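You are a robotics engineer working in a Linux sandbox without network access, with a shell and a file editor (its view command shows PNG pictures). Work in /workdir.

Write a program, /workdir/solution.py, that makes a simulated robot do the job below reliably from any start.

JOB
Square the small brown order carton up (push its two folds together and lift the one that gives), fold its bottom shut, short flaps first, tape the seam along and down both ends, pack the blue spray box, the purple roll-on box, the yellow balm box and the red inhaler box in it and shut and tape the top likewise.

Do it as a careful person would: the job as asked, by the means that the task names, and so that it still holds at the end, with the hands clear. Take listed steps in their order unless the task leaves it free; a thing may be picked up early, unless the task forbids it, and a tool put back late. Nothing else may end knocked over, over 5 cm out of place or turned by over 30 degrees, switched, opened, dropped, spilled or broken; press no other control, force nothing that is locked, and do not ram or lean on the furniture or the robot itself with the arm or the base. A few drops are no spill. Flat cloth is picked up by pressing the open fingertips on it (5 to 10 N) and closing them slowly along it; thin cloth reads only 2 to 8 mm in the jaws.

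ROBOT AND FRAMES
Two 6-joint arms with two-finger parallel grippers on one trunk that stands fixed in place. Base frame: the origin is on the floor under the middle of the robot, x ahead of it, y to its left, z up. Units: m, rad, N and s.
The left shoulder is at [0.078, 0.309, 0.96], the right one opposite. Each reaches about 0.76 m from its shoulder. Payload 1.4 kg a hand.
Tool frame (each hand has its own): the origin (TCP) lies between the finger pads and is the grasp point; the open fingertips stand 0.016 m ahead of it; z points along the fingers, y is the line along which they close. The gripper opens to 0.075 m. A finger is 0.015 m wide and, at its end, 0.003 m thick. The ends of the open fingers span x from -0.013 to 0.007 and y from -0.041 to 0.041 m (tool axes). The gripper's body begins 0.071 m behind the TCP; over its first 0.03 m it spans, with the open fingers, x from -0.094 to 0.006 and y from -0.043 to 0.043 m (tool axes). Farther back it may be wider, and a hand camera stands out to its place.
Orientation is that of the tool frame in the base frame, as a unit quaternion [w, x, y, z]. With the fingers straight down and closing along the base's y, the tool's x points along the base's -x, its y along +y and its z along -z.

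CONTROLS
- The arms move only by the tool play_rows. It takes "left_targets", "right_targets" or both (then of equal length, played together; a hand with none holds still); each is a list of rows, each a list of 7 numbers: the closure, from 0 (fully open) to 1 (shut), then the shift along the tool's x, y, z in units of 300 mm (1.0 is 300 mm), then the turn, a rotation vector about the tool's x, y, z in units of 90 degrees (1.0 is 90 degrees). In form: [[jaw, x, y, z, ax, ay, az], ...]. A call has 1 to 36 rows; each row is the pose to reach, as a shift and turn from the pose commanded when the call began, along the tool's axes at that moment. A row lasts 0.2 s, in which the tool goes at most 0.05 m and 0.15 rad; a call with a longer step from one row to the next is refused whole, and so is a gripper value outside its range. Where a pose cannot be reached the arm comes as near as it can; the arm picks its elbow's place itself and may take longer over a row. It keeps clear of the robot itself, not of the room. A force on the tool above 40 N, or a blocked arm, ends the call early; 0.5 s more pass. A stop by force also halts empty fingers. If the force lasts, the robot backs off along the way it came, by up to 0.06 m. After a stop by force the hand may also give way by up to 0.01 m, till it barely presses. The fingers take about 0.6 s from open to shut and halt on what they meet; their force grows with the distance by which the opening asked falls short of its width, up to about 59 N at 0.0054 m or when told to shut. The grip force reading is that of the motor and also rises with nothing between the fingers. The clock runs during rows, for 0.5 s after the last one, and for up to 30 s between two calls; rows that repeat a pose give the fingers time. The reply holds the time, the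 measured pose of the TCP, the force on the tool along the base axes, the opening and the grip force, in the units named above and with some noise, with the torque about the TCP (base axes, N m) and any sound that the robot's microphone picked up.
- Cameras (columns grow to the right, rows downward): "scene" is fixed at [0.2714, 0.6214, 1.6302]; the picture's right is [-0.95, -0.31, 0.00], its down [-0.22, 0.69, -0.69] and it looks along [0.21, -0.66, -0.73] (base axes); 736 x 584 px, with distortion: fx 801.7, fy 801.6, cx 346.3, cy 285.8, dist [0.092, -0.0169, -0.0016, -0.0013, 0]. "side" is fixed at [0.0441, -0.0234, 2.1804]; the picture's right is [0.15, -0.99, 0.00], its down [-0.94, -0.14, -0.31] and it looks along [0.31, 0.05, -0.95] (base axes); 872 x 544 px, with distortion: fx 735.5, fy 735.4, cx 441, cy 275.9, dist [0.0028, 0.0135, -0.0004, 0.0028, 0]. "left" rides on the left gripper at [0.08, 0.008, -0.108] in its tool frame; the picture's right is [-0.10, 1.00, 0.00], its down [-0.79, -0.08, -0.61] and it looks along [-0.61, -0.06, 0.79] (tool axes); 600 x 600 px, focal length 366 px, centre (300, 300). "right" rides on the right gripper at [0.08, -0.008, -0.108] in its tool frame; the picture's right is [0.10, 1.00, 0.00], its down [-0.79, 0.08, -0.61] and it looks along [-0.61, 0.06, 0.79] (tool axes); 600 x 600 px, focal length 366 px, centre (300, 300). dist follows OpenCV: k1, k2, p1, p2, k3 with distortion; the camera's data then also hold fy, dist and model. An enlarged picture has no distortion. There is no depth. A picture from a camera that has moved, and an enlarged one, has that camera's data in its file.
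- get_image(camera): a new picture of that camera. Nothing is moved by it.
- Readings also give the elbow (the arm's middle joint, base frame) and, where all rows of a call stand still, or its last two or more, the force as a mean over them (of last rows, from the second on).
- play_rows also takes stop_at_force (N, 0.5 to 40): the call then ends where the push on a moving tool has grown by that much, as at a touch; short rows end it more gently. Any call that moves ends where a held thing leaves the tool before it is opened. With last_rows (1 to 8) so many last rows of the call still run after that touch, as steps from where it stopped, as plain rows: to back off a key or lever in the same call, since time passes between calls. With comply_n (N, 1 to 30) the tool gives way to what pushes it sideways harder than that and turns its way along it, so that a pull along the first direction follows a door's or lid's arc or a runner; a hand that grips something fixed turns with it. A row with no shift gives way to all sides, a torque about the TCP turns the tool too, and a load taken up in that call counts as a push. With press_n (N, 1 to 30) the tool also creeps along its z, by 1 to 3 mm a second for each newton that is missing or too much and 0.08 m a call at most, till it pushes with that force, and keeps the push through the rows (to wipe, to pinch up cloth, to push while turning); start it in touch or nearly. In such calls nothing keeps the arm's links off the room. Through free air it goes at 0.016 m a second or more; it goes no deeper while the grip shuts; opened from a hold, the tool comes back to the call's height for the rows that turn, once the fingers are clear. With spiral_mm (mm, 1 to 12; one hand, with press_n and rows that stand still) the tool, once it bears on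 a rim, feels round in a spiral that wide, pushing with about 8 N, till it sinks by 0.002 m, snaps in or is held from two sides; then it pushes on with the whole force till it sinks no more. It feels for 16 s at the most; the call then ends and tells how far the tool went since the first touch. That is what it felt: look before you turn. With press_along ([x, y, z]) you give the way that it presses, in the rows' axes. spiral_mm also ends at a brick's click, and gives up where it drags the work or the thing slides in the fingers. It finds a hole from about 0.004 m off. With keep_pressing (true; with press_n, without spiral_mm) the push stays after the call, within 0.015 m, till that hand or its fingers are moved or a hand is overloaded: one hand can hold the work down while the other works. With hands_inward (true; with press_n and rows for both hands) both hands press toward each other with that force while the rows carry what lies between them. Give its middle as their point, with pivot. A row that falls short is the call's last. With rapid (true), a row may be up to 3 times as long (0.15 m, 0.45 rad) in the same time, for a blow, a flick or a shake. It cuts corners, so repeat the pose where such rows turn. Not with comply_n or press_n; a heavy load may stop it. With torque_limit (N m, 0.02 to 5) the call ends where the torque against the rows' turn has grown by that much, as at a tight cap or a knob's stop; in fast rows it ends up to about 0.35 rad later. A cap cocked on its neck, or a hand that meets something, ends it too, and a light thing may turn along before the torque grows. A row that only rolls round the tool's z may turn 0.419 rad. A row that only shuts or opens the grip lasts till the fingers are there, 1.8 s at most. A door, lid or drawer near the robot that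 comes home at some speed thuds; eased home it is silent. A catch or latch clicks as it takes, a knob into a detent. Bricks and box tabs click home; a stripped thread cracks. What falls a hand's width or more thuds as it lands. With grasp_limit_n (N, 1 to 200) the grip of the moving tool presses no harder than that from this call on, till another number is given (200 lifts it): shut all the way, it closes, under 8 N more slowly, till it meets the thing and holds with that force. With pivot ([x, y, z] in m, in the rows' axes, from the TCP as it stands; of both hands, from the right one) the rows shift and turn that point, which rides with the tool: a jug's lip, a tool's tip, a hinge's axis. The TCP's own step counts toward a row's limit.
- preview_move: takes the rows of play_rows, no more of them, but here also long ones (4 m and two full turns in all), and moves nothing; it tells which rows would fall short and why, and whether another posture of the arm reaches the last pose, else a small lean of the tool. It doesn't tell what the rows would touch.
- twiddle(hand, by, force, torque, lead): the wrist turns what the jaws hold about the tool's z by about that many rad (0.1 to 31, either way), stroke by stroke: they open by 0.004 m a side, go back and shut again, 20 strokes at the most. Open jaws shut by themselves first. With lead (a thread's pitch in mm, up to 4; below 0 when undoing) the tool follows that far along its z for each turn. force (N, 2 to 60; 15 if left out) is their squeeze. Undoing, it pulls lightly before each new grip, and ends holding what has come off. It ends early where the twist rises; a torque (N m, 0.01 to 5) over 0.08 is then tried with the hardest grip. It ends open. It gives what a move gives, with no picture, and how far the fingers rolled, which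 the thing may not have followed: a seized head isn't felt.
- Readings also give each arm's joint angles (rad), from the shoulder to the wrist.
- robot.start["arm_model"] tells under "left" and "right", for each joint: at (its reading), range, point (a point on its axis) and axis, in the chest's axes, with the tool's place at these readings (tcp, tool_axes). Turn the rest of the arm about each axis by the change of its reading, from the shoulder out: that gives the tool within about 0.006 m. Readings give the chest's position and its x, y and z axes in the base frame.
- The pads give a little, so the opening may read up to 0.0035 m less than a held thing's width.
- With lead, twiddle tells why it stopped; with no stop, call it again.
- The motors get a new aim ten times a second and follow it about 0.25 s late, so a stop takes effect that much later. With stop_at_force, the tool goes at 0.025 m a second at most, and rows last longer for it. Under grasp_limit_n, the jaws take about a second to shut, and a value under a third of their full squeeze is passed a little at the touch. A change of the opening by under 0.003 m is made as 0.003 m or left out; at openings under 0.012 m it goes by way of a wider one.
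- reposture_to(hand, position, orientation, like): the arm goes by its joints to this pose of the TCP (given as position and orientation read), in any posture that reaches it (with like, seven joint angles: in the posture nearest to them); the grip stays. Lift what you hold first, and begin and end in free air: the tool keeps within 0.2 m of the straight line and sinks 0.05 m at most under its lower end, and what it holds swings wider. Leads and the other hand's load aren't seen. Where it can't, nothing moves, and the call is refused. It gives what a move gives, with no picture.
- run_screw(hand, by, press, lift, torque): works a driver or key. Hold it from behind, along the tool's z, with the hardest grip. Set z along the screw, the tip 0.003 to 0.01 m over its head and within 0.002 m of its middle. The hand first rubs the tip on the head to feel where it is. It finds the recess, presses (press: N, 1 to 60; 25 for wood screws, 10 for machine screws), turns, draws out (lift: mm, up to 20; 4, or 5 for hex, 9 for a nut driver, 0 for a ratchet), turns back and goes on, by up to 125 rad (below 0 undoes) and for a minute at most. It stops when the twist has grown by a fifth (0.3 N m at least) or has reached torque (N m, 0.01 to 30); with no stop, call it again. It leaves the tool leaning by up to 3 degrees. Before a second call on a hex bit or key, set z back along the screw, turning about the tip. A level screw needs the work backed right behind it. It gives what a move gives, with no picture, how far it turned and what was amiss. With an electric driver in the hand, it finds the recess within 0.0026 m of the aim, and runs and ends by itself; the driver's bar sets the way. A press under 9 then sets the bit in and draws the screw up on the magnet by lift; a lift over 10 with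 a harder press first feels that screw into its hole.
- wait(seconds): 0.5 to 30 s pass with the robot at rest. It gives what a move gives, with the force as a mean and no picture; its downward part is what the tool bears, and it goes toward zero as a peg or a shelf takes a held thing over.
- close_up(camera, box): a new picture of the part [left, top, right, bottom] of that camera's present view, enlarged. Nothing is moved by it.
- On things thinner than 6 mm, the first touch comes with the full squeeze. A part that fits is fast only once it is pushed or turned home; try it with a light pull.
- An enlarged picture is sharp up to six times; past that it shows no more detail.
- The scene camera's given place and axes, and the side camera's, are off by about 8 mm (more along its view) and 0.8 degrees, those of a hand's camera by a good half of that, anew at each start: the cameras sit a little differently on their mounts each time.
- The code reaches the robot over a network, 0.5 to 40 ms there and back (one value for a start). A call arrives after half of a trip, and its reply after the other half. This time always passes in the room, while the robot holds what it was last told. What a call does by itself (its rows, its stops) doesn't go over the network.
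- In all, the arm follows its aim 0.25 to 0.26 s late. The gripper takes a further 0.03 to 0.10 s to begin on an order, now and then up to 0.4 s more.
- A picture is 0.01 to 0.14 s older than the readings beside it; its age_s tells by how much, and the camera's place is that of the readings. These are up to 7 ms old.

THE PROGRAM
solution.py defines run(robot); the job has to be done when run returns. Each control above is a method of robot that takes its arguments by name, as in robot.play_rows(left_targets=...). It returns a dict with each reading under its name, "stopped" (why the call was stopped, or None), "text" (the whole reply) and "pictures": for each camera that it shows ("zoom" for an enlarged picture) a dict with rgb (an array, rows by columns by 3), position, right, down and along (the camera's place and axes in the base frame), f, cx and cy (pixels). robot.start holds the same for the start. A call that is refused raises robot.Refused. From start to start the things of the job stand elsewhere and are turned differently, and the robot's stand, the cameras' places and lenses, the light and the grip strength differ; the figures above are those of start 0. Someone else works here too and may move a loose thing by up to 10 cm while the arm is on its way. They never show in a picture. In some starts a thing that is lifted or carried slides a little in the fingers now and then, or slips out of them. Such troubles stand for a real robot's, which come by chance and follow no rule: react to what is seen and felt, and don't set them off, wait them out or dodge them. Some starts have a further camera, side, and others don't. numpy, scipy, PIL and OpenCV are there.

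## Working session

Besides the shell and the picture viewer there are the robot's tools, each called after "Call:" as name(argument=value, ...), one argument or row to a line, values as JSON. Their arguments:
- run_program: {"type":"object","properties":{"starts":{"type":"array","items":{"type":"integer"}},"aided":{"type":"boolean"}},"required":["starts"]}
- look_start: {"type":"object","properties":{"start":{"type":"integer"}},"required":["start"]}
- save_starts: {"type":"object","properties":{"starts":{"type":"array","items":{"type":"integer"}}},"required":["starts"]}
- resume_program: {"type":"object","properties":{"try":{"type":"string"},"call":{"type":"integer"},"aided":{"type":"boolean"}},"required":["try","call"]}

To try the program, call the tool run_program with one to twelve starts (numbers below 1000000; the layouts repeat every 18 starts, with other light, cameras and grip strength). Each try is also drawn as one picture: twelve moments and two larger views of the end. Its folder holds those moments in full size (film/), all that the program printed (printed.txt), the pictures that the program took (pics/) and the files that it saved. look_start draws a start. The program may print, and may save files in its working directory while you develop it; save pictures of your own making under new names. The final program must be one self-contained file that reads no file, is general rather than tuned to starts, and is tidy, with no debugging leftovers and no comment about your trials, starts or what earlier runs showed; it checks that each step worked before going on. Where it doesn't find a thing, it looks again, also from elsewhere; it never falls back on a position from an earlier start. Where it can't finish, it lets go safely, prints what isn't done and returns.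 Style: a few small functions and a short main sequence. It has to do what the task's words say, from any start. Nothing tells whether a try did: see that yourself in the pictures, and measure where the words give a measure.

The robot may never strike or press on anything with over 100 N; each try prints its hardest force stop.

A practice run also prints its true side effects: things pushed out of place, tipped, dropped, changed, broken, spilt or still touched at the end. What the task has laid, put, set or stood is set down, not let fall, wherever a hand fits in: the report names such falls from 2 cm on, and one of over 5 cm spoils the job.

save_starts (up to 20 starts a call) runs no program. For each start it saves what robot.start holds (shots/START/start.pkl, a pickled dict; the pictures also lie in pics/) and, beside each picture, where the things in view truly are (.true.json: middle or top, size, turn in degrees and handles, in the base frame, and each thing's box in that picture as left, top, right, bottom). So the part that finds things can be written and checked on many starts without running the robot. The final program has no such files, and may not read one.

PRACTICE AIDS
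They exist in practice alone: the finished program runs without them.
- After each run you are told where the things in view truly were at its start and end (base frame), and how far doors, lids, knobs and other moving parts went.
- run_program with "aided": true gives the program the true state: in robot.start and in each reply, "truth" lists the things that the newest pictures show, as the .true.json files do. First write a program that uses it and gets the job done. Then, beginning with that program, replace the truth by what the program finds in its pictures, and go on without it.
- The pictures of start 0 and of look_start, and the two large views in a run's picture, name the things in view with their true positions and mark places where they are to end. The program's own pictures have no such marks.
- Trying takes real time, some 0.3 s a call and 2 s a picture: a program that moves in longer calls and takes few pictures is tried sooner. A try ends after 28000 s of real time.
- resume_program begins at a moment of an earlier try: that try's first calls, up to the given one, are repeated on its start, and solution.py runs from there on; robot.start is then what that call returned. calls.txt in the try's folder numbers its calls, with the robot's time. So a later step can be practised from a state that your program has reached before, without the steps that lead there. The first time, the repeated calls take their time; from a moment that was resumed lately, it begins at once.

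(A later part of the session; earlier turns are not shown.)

Call:
resume_program(
  try="077_start9",
  call=592,
  aided=true,
)

```text
start 9: the program ran to its end; ended at 778 s after 3 calls; force stops 0; side effects: order carton back bottom is still touched; order carton front bottom is still touched; picture: runs/080_start9/film.png
truly, at the start (base frame, m): small brown order carton middle [0.42, -0.299, 0.742], turned -81.0 degrees; blue spray box middle [0.293, 0.153, 0.757], turned 174.0 degrees; small brown order carton inside top [0.374, -0.307, 0.818], turned -81.0 degrees; purple roll-on box middle [0.425, 0.077, 0.757], turned 27.0 degrees; yellow balm box middle [0.375, -0.021, 0.781], turned 0.0 degrees; red inhaler box middle [0.44, -0.103, 0.757], turned 162.0 degrees; small brown order carton left bottom flap middle [0.33, -0.289, 0.748], turned to 0.0 degrees (shut 90.0, open 0.0); small brown order carton front bottom flap middle [0.33, -0.314, 0.742], turned to 0.0 degrees (shut 90.0, open 0.0); small brown order carton left wall middle [0.416, -0.275, 0.748], turned to 2.0 degrees (shut 90.0, open 0.0); small brown order carton left top flap middle [0.502, -0.261, 0.748], turned to 0.0 degrees (shut 90.0, open 0.0); small brown order carton back bottom flap middle [0.354, -0.462, 0.751], turned to 0.0 degrees (shut 90.0, open 0.0); small brown order carton front top flap middle [0.51, -0.285, 0.742], turned to 0.0 degrees (shut 90.0, open 0.0); brown gift tray middle [0.5, 0.35, 0.755], turned -90.0 degrees; small brown order carton back wall middle [0.444, -0.447, 0.751], turned to 178.0 degrees (shut 90.0, open 0.0); small brown order carton right bottom flap middle [0.362, -0.486, 0.744], turned to -0.0 degrees (shut 90.0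, open 0.0); small brown order carton right wall middle [0.448, -0.472, 0.744], turned to 2.0 degrees (shut 90.0, open 0.0)
truly, at the end (base frame, m): small brown order carton middle [0.329, -0.227, 0.869], turned -49.0 degrees; blue spray box middle [0.64, -0.341, 0.781], turned 0.0 degrees; small brown order carton inside top [0.387, -0.177, 0.916], turned -49.0 degrees; purple roll-on box middle [0.64, -0.414, 0.781], turned 1.0 degrees; yellow balm box middle [0.645, -0.55, 0.781], turned 0.0 degrees; red inhaler box middle [0.642, -0.48, 0.781], turned 1.0 degrees; small brown order carton left bottom flap middle [0.345, -0.127, 0.918], turned to 89.7 degrees (shut 90.0, open 0.0); small brown order carton right bottom flap middle [0.427, -0.225, 0.918], turned to 89.7 degrees (shut 90.0, open 0.0); small brown order carton back bottom flap middle [0.414, -0.149, 0.922], turned to 90.0 degrees (shut 90.0, open 0.0); small brown order carton front bottom flap middle [0.358, -0.202, 0.927], turned to 82.3 degrees (shut 90.0, open 0.0); small brown order carton left wall middle [0.32, -0.098, 0.869], turned to 91.2 degrees (shut 90.0, open 0.0); small brown order carton back wall middle [0.443, -0.125, 0.869], turned to 88.8 degrees (shut 90.0, open 0.0); small brown order carton right wall middle [0.452, -0.253, 0.869], turned to 91.2 degrees (shut 90.0, open 0.0); small brown order carton left top flap middle [0.32, -0.098, 0.781], turned to 0.0 degrees (shut 90.0, open 0.0); small brown order carton right top flap middle [0.452, -0.253, 0.781], turned to 0.0 degrees (shut 90.0, open 0.0); small brown order carton back top flap middle [0.441, -0.126, 0.778], turned to 3.8 degrees (shut 90.0, open 0.0)
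truly, parts that move: small brown order carton left bottom flap turns from 90 (shut) to 0 (open) degrees: 0 at the start, 0 to 89.9 on the way, 89.7 at the end; small brown order carton front bottom flap turns from 90 (shut) to 0 (open) degrees: 0 at the start, 0 to 90.1 on the way, 82.3 at the end; small brown order carton left wall turns from 90 (shut) to 0 (open) degrees: 2 at the start, 2 to 91.2 on the way, 91.2 at the end; small brown order carton left top flap turns from 90 (shut) to 0 (open) degrees: 0 at the start, 0 to 0 on the way, 0 at the end; small brown order carton back bottom flap turns from 90 (shut) to 0 (open) degrees: 0 at the start, 0 to 90.2 on the way, 90 at the end; small brown order carton front top flap turns from 90 (shut) to 0 (open) degrees: 0 at the start, 0 to 0 on the way, 0 at the end; small brown order carton back wall turns from 90 (shut) to 0 (open) degrees: 178 at the start, 88.8 to 178 on the way, 88.8 at the end; small brown order carton right bottom flap turns from 90 (shut) to 0 (open) degrees: -0 at the start, -0 to 89.9 on the way, 89.7 at the end
   NOTE 594 ['stopped in row 3 (left hand): the arm was blocked (hand on something outside); the commanded pose is now the measured one']
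FAILED at call 595 ['extra:2348', 'press:372', 'move:2311', 'move:486', 'send:452', 'take:463'] Trouble('a move ended early: stopped in row 3 (left hand): the arm was blocked (hand on something outside); the commanded pose is now the measured one')
== state fail call 595 t=778
```

```bash
cd /workdir && wc -l src/*.py x/*.py tools/*
```

```text
   139 src/harness.py
   149 src/p1_geometry.py
   398 src/p2_arm.py
   247 src/p3_vision.py
   349 src/p4_things.py
   391 src/p5_boxes.py
   144 src/p6_square.py
   301 src/p7_close.py
   203 src/p8_tape.py
    14 src/p9_main.py
     1 x/a.py
    16 x/b.py
    11 tools/build.py
    59 tools/dry.py
     5 tools/dryall.sh
     7 tools/ed.py
    17 tools/plot.py
    18 tools/sheet.py
  2469 total
```

```bash
cd /workdir && cat src/p1*.py src/p2*.py
```

```text
"""Erects an order carton, tapes its bottom, packs four boxes and tapes its top.

Lengths are in metres, forces in newtons, joint angles in radians and all other angles in
degrees. A pose is a 4 x 4 matrix in the base frame. A shape is a set of blocks, given as
(poses, half sizes).
"""
import contextlib
import functools
import itertools

import cv2
import numpy as np
from scipy.linalg import block_diag
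from scipy.spatial.transform import Rotation

X, Y, Z = np.eye(3)
TABLE = 0.74


class Trouble(Exception):
    """A step did not work."""


def check(condition, complaint):
    if not condition:
        raise Trouble(complaint)


# ---------------------------------------------------------------------------- geometry

def unit(v):
    return np.asarray(v, float) / np.linalg.norm(v)


def wrap(angle, period=360):
    return (angle + period / 2) % period - period / 2


def way(heading):
    return np.stack([np.cos(np.radians(heading)), np.sin(np.radians(heading)), 0 * heading], -1)


def heading_of(v):
    return np.degrees(np.arctan2(v[1], v[0]))


def rotation(vector):
    return cv2.Rodrigues(np.asarray(vector, float))[0]


def rotation_vector(R):
    return Rotation.from_matrix(R[:3, :3]).as_rotvec()


def turn(axis, angle):
    return rotation(unit(axis) * np.radians(angle))


def pose(position, R=np.eye(3)):
    T = np.eye(4)
    T[:3, :3], T[:3, 3] = R, position
    return T


def inverse(T):
    return pose(-T[:3, :3].T @ T[:3, 3], T[:3, :3].T)


def at(T, points):
    return np.asarray(points, float) @ T[:3, :3].T + T[:3, 3]


def shifted(T, shift):
    return pose(T[:3, 3] + shift, T[:3, :3])


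def turned(T, axis, angle, about):
    R = turn(axis, angle)
    return pose(about + R @ (T[:3, 3] - about), R @ T[:3, :3])


def nudged(T, x):
    """T shifted by x[:3] and turned by the rotation vector x[3:], in the outer frame's axes."""
    return pose(T[:3, 3] + x[:3], rotation(x[3:6]) @ T[:3, :3])


def difference(A, B):
    """The nudge that leads from A to B."""
    return np.r_[B[:3, 3] - A[:3, 3], rotation_vector(B[:3, :3] @ A[:3, :3].T)]


def steps_between(A, B, length, angle):
    d = difference(A, B)
    return max(np.linalg.norm(d[:3]) / length, np.degrees(np.linalg.norm(d[3:])) / angle)


def line(A, B, count):
    d = difference(A, B)
    return [nudged(A, d * (k + 1) / count) for k in range(count)]


def pointing(z, y):
    """The rotation whose z axis is z and whose y axis is nearest to y."""
    z = unit(z)
    y = unit(y - z * (y @ z))
    return np.column_stack([np.cross(y, z), y, z])


def facing(heading, pitch, roll=0):
    """A tool that points along heading, pitch below level, with its camera underneath."""
    return turn(Z, heading) @ turn(Y, 90 + pitch) @ turn(Z, roll)


def blocks(*parts):
    """A shape from (pose, size) pairs."""
    return np.array([T for T, _ in parts]), np.array([size for _, size in parts], float) / 2


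def moved(shape, T):
    return T @ shape[0], shape[1]


def joined(shapes):
    return tuple(np.concatenate(part) for part in zip(*shapes))


def within(shape, points):
    """Points in the frame of each block."""
    offsets = np.asarray(points)[..., None, :] - shape[0][:, :3, 3]
    return sum(offsets[..., k, None] * shape[0][:, k, :3] for k in range(3))


def gap_to_shape(balls, shape):
    beyond = np.abs(within(shape, balls[..., :3])) - shape[1]
    distance = np.linalg.norm(np.maximum(beyond, 0), axis=-1) + np.minimum(beyond.max(-1), 0)
    return (distance.min(-1) - balls[..., 3]).min(-1)


def gap_to_balls(balls, others):
    a, b = balls[..., :3], others[..., :3]
    squares = (a * a).sum(-1)[..., None] + (b * b).sum(-1)[..., None, :] - 2 * a @ b.swapaxes(-1, -2)
    return (np.sqrt(np.maximum(squares, 0)) - balls[..., 3:] - others[..., None, :, 3]).min((-1, -2))


def chain(first, last, count):
    """A row of balls, each as x, y, z, radius."""
    return np.linspace(first, last, count)


# ---------------------------------------------------------------------------- the arms

JOINT_LOW = np.array([-2.583, -1.536, 0.035, -1.536, 0.035, -2.059])
JOINT_HIGH = np.array([3.019, 2.059, 3.054, 1.536, 3.106, 2.059])
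STIFFNESS = np.array([80, 80, 80, 10, 10, 10])
FRICTION = np.array([0.006, 0.020, 0.017, 0.013, 0.013, 0.013])    # angle by which a joint trails
DROOP = np.array([0, 0.002, 0.004, 0, 0, 0])
BACKLASH = np.radians([0.09, 0.09, 0.03, 0.17, 0.22, 0.25])
JOINT_NOISE = np.radians([0.1, 0.12, 0.12, 0.2, 0.2, 0.2])
CAMERAS = ('left', 'right', 'scene', 'side')
# how far off may be each arm's joints, foot and camera mount, and then each fixed camera
ERROR_SPREAD = np.r_[np.tile([8, 14, 8, 35, 20, 45, 8, 3, 4, 12, 12, 1, 5, 5, 5, 7, 7, 7], 2),
                     np.tile([9, 9, 9, 14, 14, 14], 2)] / 1000
UPPER_ARM, FOREARM, WRIST = 0.264, np.array([0.245, 0, 0.06]), 0.0741
FLANGE_TO_TOOL = pose([0.1662, 0, -0.044], turn(Y, 90))
OPEN = 0.075
TIP = 0.016 * Z
TRUNK = blocks((pose([0.04, 0, 0.821]), (0.26, 0.88, 0.082)), (pose([-0.03, 0, 1.3]), (0.08, 0.08, 1)),
               (pose([0.06, 0.3, 0.92]), (0.11, 0.11, 0.11)),
               (pose([0.06, -0.3, 0.92]), (0.11, 0.11, 0.11)))
LINK_BALLS = (chain([0, 0, 0.12, 0.042], [0, 0, UPPER_ARM, 0.042], 4),
              chain([0.03, 0, 0.05, 0.04], [0.23, 0, 0.06, 0.034], 7),
              np.array([[0, 0, 0, 0.04], [0.05, 0, 0.03, 0.04], [0.074, 0, 0.07, 0.038]]),
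              chain([-0.015, 0, 0, 0.038], [0.015, 0, 0, 0.038], 2))


def hand_balls(opening):
    balls = [chain([-0.044, 0, -0.11, 0.035], [-0.044, 0, -0.14, 0.035], 2),
             chain([0, 0, -0.112, 0.015], [0.06, 0, -0.112, 0.013], 4), [[0.082, 0, -0.112, 0.02]]]
    for side in (-1, 1):
        near, far = side * (opening / 2 + 0.002), side * (opening / 2 + 0.012)
        balls += [chain([0, near, 0.012, 0.005], [-0.006, far, -0.055, 0.013], 6),
                  chain([-0.016, near, -0.003, 0.006], [-0.082, far, -0.06, 0.013], 5),
                  chain([-0.075, side * 0.028, -0.086, 0.021], [-0.012, side * 0.028, -0.086, 0.021], 3)]
    return np.concatenate(balls)


def tip_at(point, R, offset=TIP):
    """The tool pose that puts the fingertips, or another point of the tool, at point."""
    return pose(point - R @ offset, R)


def hinge(axis, angle, offset):
    T = np.zeros(np.shape(angle) + (4, 4))
    i, j = (axis + 1) % 3, (axis + 2) % 3
    T[..., axis, axis] = T[..., 3, 3] = 1
    T[..., i, i] = T[..., j, j] = np.cos(angle)
    T[..., j, i], T[..., i, j] = np.sin(angle), -np.sin(angle)
    T[..., :3, 3] = offset
    return T


class Arm:
    """An arm's geometry, calibration and present orders. Joints and poses are the true ones."""

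    def __init__(self, bot, name):
        self.bot, self.name = bot, name
        self.side = 1 if name == 'right' else -1
        self.shoulder = np.array([0.06, -0.3 * self.side, 0.96])
        self.opening, self.cargo, self.offsets = OPEN, np.zeros((0, 4)), np.zeros(6)
        self.weight = self.push = (np.zeros(3), TIP)
        self.restart()
        self.lens = inverse(self.command) @ View(bot.readings['pictures'][name]).stated
        self.calibrate(np.zeros(18))

    def calibrate(self, errors):
        """Errors of the six joints, of the arm's foot and of the camera's mount."""
        self.aim, self.offsets = self.aim + errors[:6] - self.offsets, errors[:6]
        self.foot, self.mount = self.fixtures(errors)

    def fixtures(self, errors):
        return nudged(pose(self.shoulder), errors[6:12]) @ pose(-self.shoulder), nudged(self.lens, errors[12:])

    def restart(self):
        """Takes the place where the arm is as the one it was told."""
        position, (w, x, y, z) = self.reading('position'), self.reading('orientation')
        self.command = pose(position, Rotation.from_quat([x, y, z, w]).as_matrix())
        self.lead, self.trim = np.zeros(6), np.zeros(6)
        self.aim = self.joints

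    def confirm(self):
        """Tells the robot that same place outright, since rows only say how to go on from the last one."""
        position, orientation, like = (self.reading(what).tolist() for what in ('position', 'orientation', 'joint angles'))
        with contextlib.suppress(self.bot.robot.Refused):
            self.bot.readings = self.bot.robot.reposture_to(hand=self.name, position=position, orientation=orientation, like=like)

    def reading(self, what):
        return np.array(self.bot.readings[self.name + '_' + what])

    @property
    def encoders(self):
        return np.delete(self.reading('joint angles'), 2) - BACKLASH * self.lead / FRICTION

    @property
    def joints(self):
        return self.encoders + self.offsets

    @property
    def place(self):
        return self.tool(self.joints)

    @property
    def busy(self):
        return self.push[0].any() or self.weight[0].any()

    @property
    def goal(self):
        return self.tool(self.aim)

    def links(self, q):
        q = np.moveaxis(np.asarray(q), -1, 0)
        upper = hinge(2, self.side * q[0], self.shoulder) @ hinge(1, q[1], 0.02 * X)
        fore = upper @ hinge(1, q[2] - np.pi / 2, UPPER_ARM * Z)
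        wrist = fore @ hinge(1, q[3], FOREARM)
        flange = wrist @ hinge(2, self.side * (np.pi / 2 - q[4]), WRIST * X)
        return upper, fore, wrist, flange, flange @ hinge(0, self.side * q[5], 0) @ FLANGE_TO_TOOL

    def tool(self, q):
        return self.foot @ self.links(q)[-1]

    def solve(self, T):
        """The joints for one pose or many, and how far they are from their limits."""
        F = inverse(self.foot) @ np.asarray(T) @ inverse(FLANGE_TO_TOOL)
        x, y, z = np.moveaxis(F[..., :3, 3] - self.shoulder, -1, 0)
        azimuth = np.arctan2(y, x)
        M = hinge(2, -azimuth, 0) @ F
        pitch, roll = np.arctan2(-M[..., 2, 0], M[..., 0, 0]), np.arctan2(-M[..., 1, 2], M[..., 1, 1])
        out, up = np.hypot(x, y) - 0.02 - WRIST * np.cos(pitch), z + WRIST * np.sin(pitch)
        a, b, span = UPPER_ARM, np.linalg.norm(FOREARM), np.hypot(out, up)
        bend = np.arccos(np.clip((span ** 2 - a * a - b * b) / (2 * a * b), -1, 1))
        lift = np.arctan2(out, up) - np.arctan2(b * np.sin(bend), a + b * np.cos(bend))
        elbow = bend + np.arctan2(FOREARM[2], FOREARM[0])
        q = np.stack([self.side * azimuth, lift, elbow, wrap(pitch - lift - elbow + np.pi / 2, 2 * np.pi),
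                      np.pi / 2 - self.side * np.arcsin(np.clip(M[..., 1, 0], -1, 1)), self.side * roll], -1)
        room = np.minimum(q - self.offsets - JOINT_LOW, JOINT_HIGH - q + self.offsets).min(-1)
        return q, np.minimum(room, (a + b - span - 0.003) * 10)

    def jacobian(self, q):
        T = self.tool(q + np.r_[np.zeros((1, 6)), 1e-5 * np.eye(6)])
        spin = T[1:, :3, :3] @ T[0, :3, :3].T
        return np.c_[T[1:, :3, 3] - T[0, :3, 3], spin[:, [2, 0, 1], [1, 2, 0]]].T / 1e-5

    def balls(self, q, opening=None):
        hand = np.r_[hand_balls(self.opening if opening is None else opening), self.cargo]
        parts = [np.concatenate([local[:, :3] @ F[..., :3, :3].swapaxes(-1, -2) + F[..., None, :3, 3],
                                 np.broadcast_to(local[:, 3:], F.shape[:-2] + (len(local), 1))], -1)
                 for local, F in zip(LINK_BALLS + (hand,), self.foot @ np.array(self.links(q)))]
        return np.concatenate(parts, -2)

    def clearance(self, q, ignore=(), opening=None, alone=False, touch=None):
        """The gap to the nearest thing not named in ignore; the fingers' ends may meet the shape touch."""
        balls = self.balls(q, opening)
        shapes = [shape for name, shape in self.bot.obstacles.items() if name not in ignore]
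        gap = gap_to_shape(balls, joined(shapes + [TRUNK]))
        upper_arm = np.stack([balls[..., 0, :] + k * (balls[..., 1, :] - balls[..., 0, :]) for k in range(-2, 3)], -2)
        gap = np.minimum(gap, gap_to_balls(balls[..., 16:, :], upper_arm) - 0.025)
        if touch is not None:
            gap = np.minimum(gap, gap_to_shape(balls[..., balls.reshape(-1, *balls.shape[-2:])[0, :, 3] > 0.009, :], touch))
        other = self.bot.left if self.side > 0 else self.bot.right
        return gap if alone else np.minimum(gap, gap_to_balls(balls, other.balls(other.joints)))

    def rate(self, options, alone=True, **how):
        """For each series of poses its least gap, or a tenth of its joints' room; 0.02 is plenty."""
        q, room = self.solve(options)
        scores = np.minimum(room.min(1) / 10, 0.02)
        good = np.flatnonzero(scores > 0)
        for part in np.array_split(good, len(good) // 100 + 1) if len(good) else ():
            scores[part] = np.minimum(scores[part], self.clearance(q[part], alone=alone, **how).min(1))
        return scores

    def choose(self, options, costs=0, **how):
        """The series of poses that has enough room and costs least."""
        options = np.array(options)
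        scores = self.rate(options, **how)
        best = (np.minimum(scores, 0.012) - costs - (scores < 0)).argmax()
        check(scores[best] >= 0, 'the %s arm has no room for its work' % self.name)
        return options[best]

    def raised(self, T, height):
        """T lifted, and leaned outward as far as the wrist needs it."""
        T = shifted(T, height * Z)
        axis = np.cross(T[:3, 3] - self.shoulder, Z)
        options = np.array([turned(T, axis, angle, T[:3, 3]) for angle in range(0, 45, 2)])
        return options[np.minimum(self.solve(options)[1], 0.06).argmax()]

    def order(self, q):
        """The pose to command for the joints q, with friction and loads allowed for."""
        self.lead = np.clip(self.lead + 4 * (q - self.aim), -FRICTION, FRICTION)
        self.aim, R, J = q, self.tool(q)[:3, :3], self.jacobian(q)
        wrench = sum(np.r_[force, np.cross(R @ point, force)] for force, point in (self.weight, self.push))
        strain = self.trim + J.T @ wrench / STIFFNESS
        # an order that lies too far beyond the hand would count as a blocked arm
        strain /= max(1, np.abs(strain).max() / 0.21, np.linalg.norm(J[:3] @ strain) / 0.108)
        told = q - self.offsets + self.lead * (1 + BACKLASH / FRICTION) - DROOP + strain
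        told[2] = max(told[2], 0.32)
        return self.links(np.clip(told, JOINT_LOW + 0.005, JOINT_HIGH - 0.005))[-1]

    def correct(self, ignore=()):
        """Adds what the arm is short of its goal to its orders, except along the given ways."""
        J = self.jacobian(self.aim)
        miss = J @ (self.aim - self.joints)
        for direction in ignore:
            miss[:3] -= (miss[:3] @ direction) * direction
        short = np.linalg.solve(J, miss)
        short[np.abs(short) < 0.002] = 0
        back = short * self.lead < 0
        self.trim += np.where(back, 0.4, 0.8) * short
        self.trim *= min(1, 0.05 / max(np.linalg.norm(J[:3] @ self.trim), 1e-9))
        self.lead = np.where(back, np.sign(short) * FRICTION * 0.8, self.lead)
        return np.linalg.norm(miss[:3])

    def move(self, *poses, **how):
        self.bot.move({self: poses}, **how)

    def move_by(self, shift, **how):
        self.move(shifted(self.goal, shift), **how)

    def settle(self, **how):
        self.bot.settle(self, **how)

    def press(self, force, *poses, point=TIP, **how):
        """Builds up a push on point of the tool, while it goes through the poses."""
        self.bot.move({self: poses}, pushes={self: (force, point)}, **how)

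    def set_jaws(self, opening, **how):
        self.opening = opening
        self.bot.send({self: [self.command]}, **how)

    def travel(self, T, opening=None, ignore=()):
        """Goes to T by a way round all known things."""
        goal, room = self.solve(T)
        check(room > -0.01, 'the %s arm cannot reach a pose' % self.name)
        self.opening = self.opening if opening is None else opening
        self.trim, self.push = np.zeros(6), (np.zeros(3), TIP)
        orders = []
        for q in route(lambda q: self.clearance(q, ignore), self.aim, goal):
            count = int(np.abs(q - self.aim).max() / 0.1) + 1
            orders += [self.order(step) for step in np.linspace(self.aim, q, count + 1)[1:]]
        self.bot.send({self: orders})


def route(clearance, start, goal, margin=0.025):
    """Waypoints in joint space from start to goal, by way of up to two random postures."""
    ends = np.array([start, goal])
    tight = clearance(ends) - 0.003

    def free(a, b):
        q = np.linspace(a, b, int(np.abs(b - a).max() / 0.04) + 2)
        needed = (tight + 0.06 * np.abs(q[:, None] - ends).max(-1)).min(-1)
        return (clearance(q) > np.minimum(needed, margin)).all()

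    def length(*path):
        return np.linalg.norm(np.diff([start, *path, goal], axis=0) * [2, 2, 2, 1, 1, 0.5], axis=1).sum()

    if free(start, goal):
        return [goal]
    random = np.random.default_rng(0)
    for spread in (0.15, 0.25, 0.35, 0.5, 0.5, 0.7):
        vias = start + random.uniform(-0.2, 1.2, (80, 1)).clip(0, 1) * (goal - start)
        vias = np.clip(vias + random.normal(0, spread, vias.shape), JOINT_LOW + 0.15, JOINT_HIGH - 0.15)
        vias = sorted(vias[(clearance(vias) > margin) & (vias[:, 2] > 0.5)], key=length)
        firsts, lasts = [], []
        for q in vias:
            ways = free(start, q), free(q, goal)
            if all(ways):
                return [q, goal]
            firsts += [q] * int(ways[0])
            lasts += [q] * int(ways[1])
        for a, b in sorted(itertools.product(firsts, lasts), key=lambda pair: length(*pair))[:60]:
            if free(a, b):
                return [a, b, goal]
    raise Trouble('there is no free way for an arm')


class Bot:
    """Both arms, the cameras and what is known of the things around."""

    def __init__(self, robot):
        self.robot, self.readings = robot, robot.start
        self.arms = self.left, self.right = Arm(self, 'left'), Arm(self, 'right')
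        self.obstacles, self.places, self.heard = {}, {}, []
        self.errors, self.root = np.zeros(len(ERROR_SPREAD)), np.diag(ERROR_SPREAD)
        self.fixed = {name: View(picture, name) for name, picture in robot.start['pictures'].items()
                      if name in CAMERAS[2:]}
        self.tints, self.flat, self.squeezes = {}, {}, {}
        self.lying, self.upright, self.packed = True, False, []

    def send(self, orders, **options):
        """Plays commanded poses, given as equally long lists by arm."""
        paths = {arm: [arm.command] for arm in orders}
        for poses in zip(*orders.values()):
            count = int(max(steps_between(paths[arm][-1], T, 0.048, 8.3) for arm, T in zip(orders, poses))) + 1
            for arm, T in zip(orders, poses):
                paths[arm] += line(paths[arm][-1], T, count)
        for first in range(1, len(next(iter(paths.values()))), 36):
            rows = {}
            for arm, path in paths.items():
                local = inverse(arm.command) @ np.array(path[first:first + 36])
                rows[arm.name + '_targets'] = [
                    [1 - arm.opening / OPEN] + (T[:3, 3] / 0.3).tolist()
                    + (rotation_vector(T) / (np.pi / 2)).tolist() for T in local]
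                arm.command = path[first:first + 36][-1]
            self.take(self.robot.play_rows(**rows, **options), orders)

    def take(self, reply, arms=()):
        self.readings = reply
        self.heard += [text for text in reply['text'].splitlines() if text.startswith('heard')]
        if reply['stopped'] or 'out of reach' in reply['text']:
            for arm in arms:
                arm.push = (np.zeros(3), TIP)
                arm.restart()
            for arm in arms:
                arm.confirm()
            raise Trouble('a move ended early: %s' % (reply['stopped'] or 'out of reach'))

    def wait(self, seconds):
        self.take(self.robot.wait(seconds=seconds))

    def move(self, paths, step=0.025, angle=6, pushes=None, opening=None):
        """Moves hands together in straight lines through their poses; pushes grow on the way."""
        legs = max(1, *map(len, paths.values()))
        stops = {arm: ([arm.goal, *poses] + [(arm.goal, *poses)[-1]] * legs)[:legs + 1]
                 for arm, poses in paths.items()}
        counts = [int(max(steps_between(T[k], T[k + 1], step, angle) for T in stops.values())) + (3 if pushes else 1)
                  for k in range(legs)]
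        plans = {arm: arm.solve(sum((line(T[k], T[k + 1], counts[k]) for k in range(legs)), []))
                 for arm, T in stops.items()}
        for arm, (_, room) in plans.items():
            check(room.min() > -0.04, 'the %s arm cannot follow a path' % arm.name)
        orders = {arm: [] for arm in plans}
        for arm, (joints, _) in plans.items():
            force, point = (pushes or {}).get(arm, arm.push)
            arm.opening = arm.opening if opening is None else opening
            for q, present in zip(joints, np.linspace(arm.push[0], force, len(joints) + 1)[1:]):
                arm.push = (present, point)
                orders[arm].append(arm.order(q))
        self.send(orders)

    def settle(self, *arms, ignore=(), rounds=3, tolerance=0.0015):
        for _ in range(rounds):
            before = [(arm.lead, arm.trim.copy()) for arm in arms]
            if max([arm.correct(ignore) for arm in arms]) < tolerance:
                for arm, (lead, trim) in zip(arms, before):
                    arm.lead, arm.trim = lead, trim
                return
            self.send({arm: [arm.order(arm.aim)] for arm in arms})

    def eye(self, view, errors):
        """Where the camera of a view was, given the errors of arms and cameras."""
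        k = CAMERAS.index(view.camera)
        if view.camera in self.fixed:
            whole = self.fixed[view.camera].stated
            return nudged(whole, errors[24 + 6 * k:][:6]) @ inverse(whole) @ view.stated
        arm, own = self.arms[k], errors[18 * k:][:18]
        foot, mount = arm.fixtures(own)
        return foot @ arm.links(view.encoders + own[:6])[-1] @ mount

    def learn(self, shift, covariance):
        """Improves the calibration; both are given in units of its present doubt."""
        self.errors = self.errors + self.root @ shift
        self.root = self.root @ np.linalg.cholesky(covariance)
        for k, arm in enumerate(self.arms):
            arm.calibrate(self.errors[18 * k:][:18])
        for view in self.fixed.values():
            view.place = self.eye(view, self.errors)

    def view(self, picture, camera):
        view, k = View(picture, camera, self.tints.get(camera, 1)), CAMERAS.index(camera)
        view.encoders = self.arms[k].encoders if k < 2 else None
        view.place = self.eye(view, self.errors)
        view.rates = np.column_stack([difference(view.place, self.eye(view, self.errors + step)) / 1e-5
                                      for step in 1e-5 * np.eye(len(self.errors))])
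        shake = view.rates[:, 18 * k:][:, :6] * JOINT_NOISE if k < 2 else np.zeros((6, 6))
        view.noise = np.linalg.cholesky(shake @ shake.T + 0.0004 ** 2 * np.eye(6))
        balls = np.concatenate([arm.balls(arm.joints)[:-len(arm.cargo) or None] for arm in self.arms])
        view.blockers = np.c_[at(inverse(view.place), balls[:, :3]), balls[:, 3]]
        return view

    def look(self, arm):
        return self.view(self.robot.get_image(camera=arm.name)['pictures'][arm.name], arm.name)

    def look_fixed(self, target=None, radius=0.2):
        """Views of the fixed cameras, enlarged around target if there is one."""
        views = []
        for name, whole in self.fixed.items():
            if target is None:
                picture = self.robot.get_image(camera=name)['pictures'][name]
            else:
                size = np.array(whole.rgb.shape[1::-1])
                reach = radius * whole.focus[0] / np.linalg.norm(whole.place[:3, 3] - target)
                half = size / 2 * np.clip(2 * reach / size[1], 1 / 6, 0.99)
                middle = np.clip(whole.project(target), half, size - half)
                box = np.r_[middle - half, middle + half].astype(int).tolist()
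                picture = self.robot.close_up(camera=name, box=box)['pictures']['zoom']
            views.append(self.view(picture, name))
        return views
```

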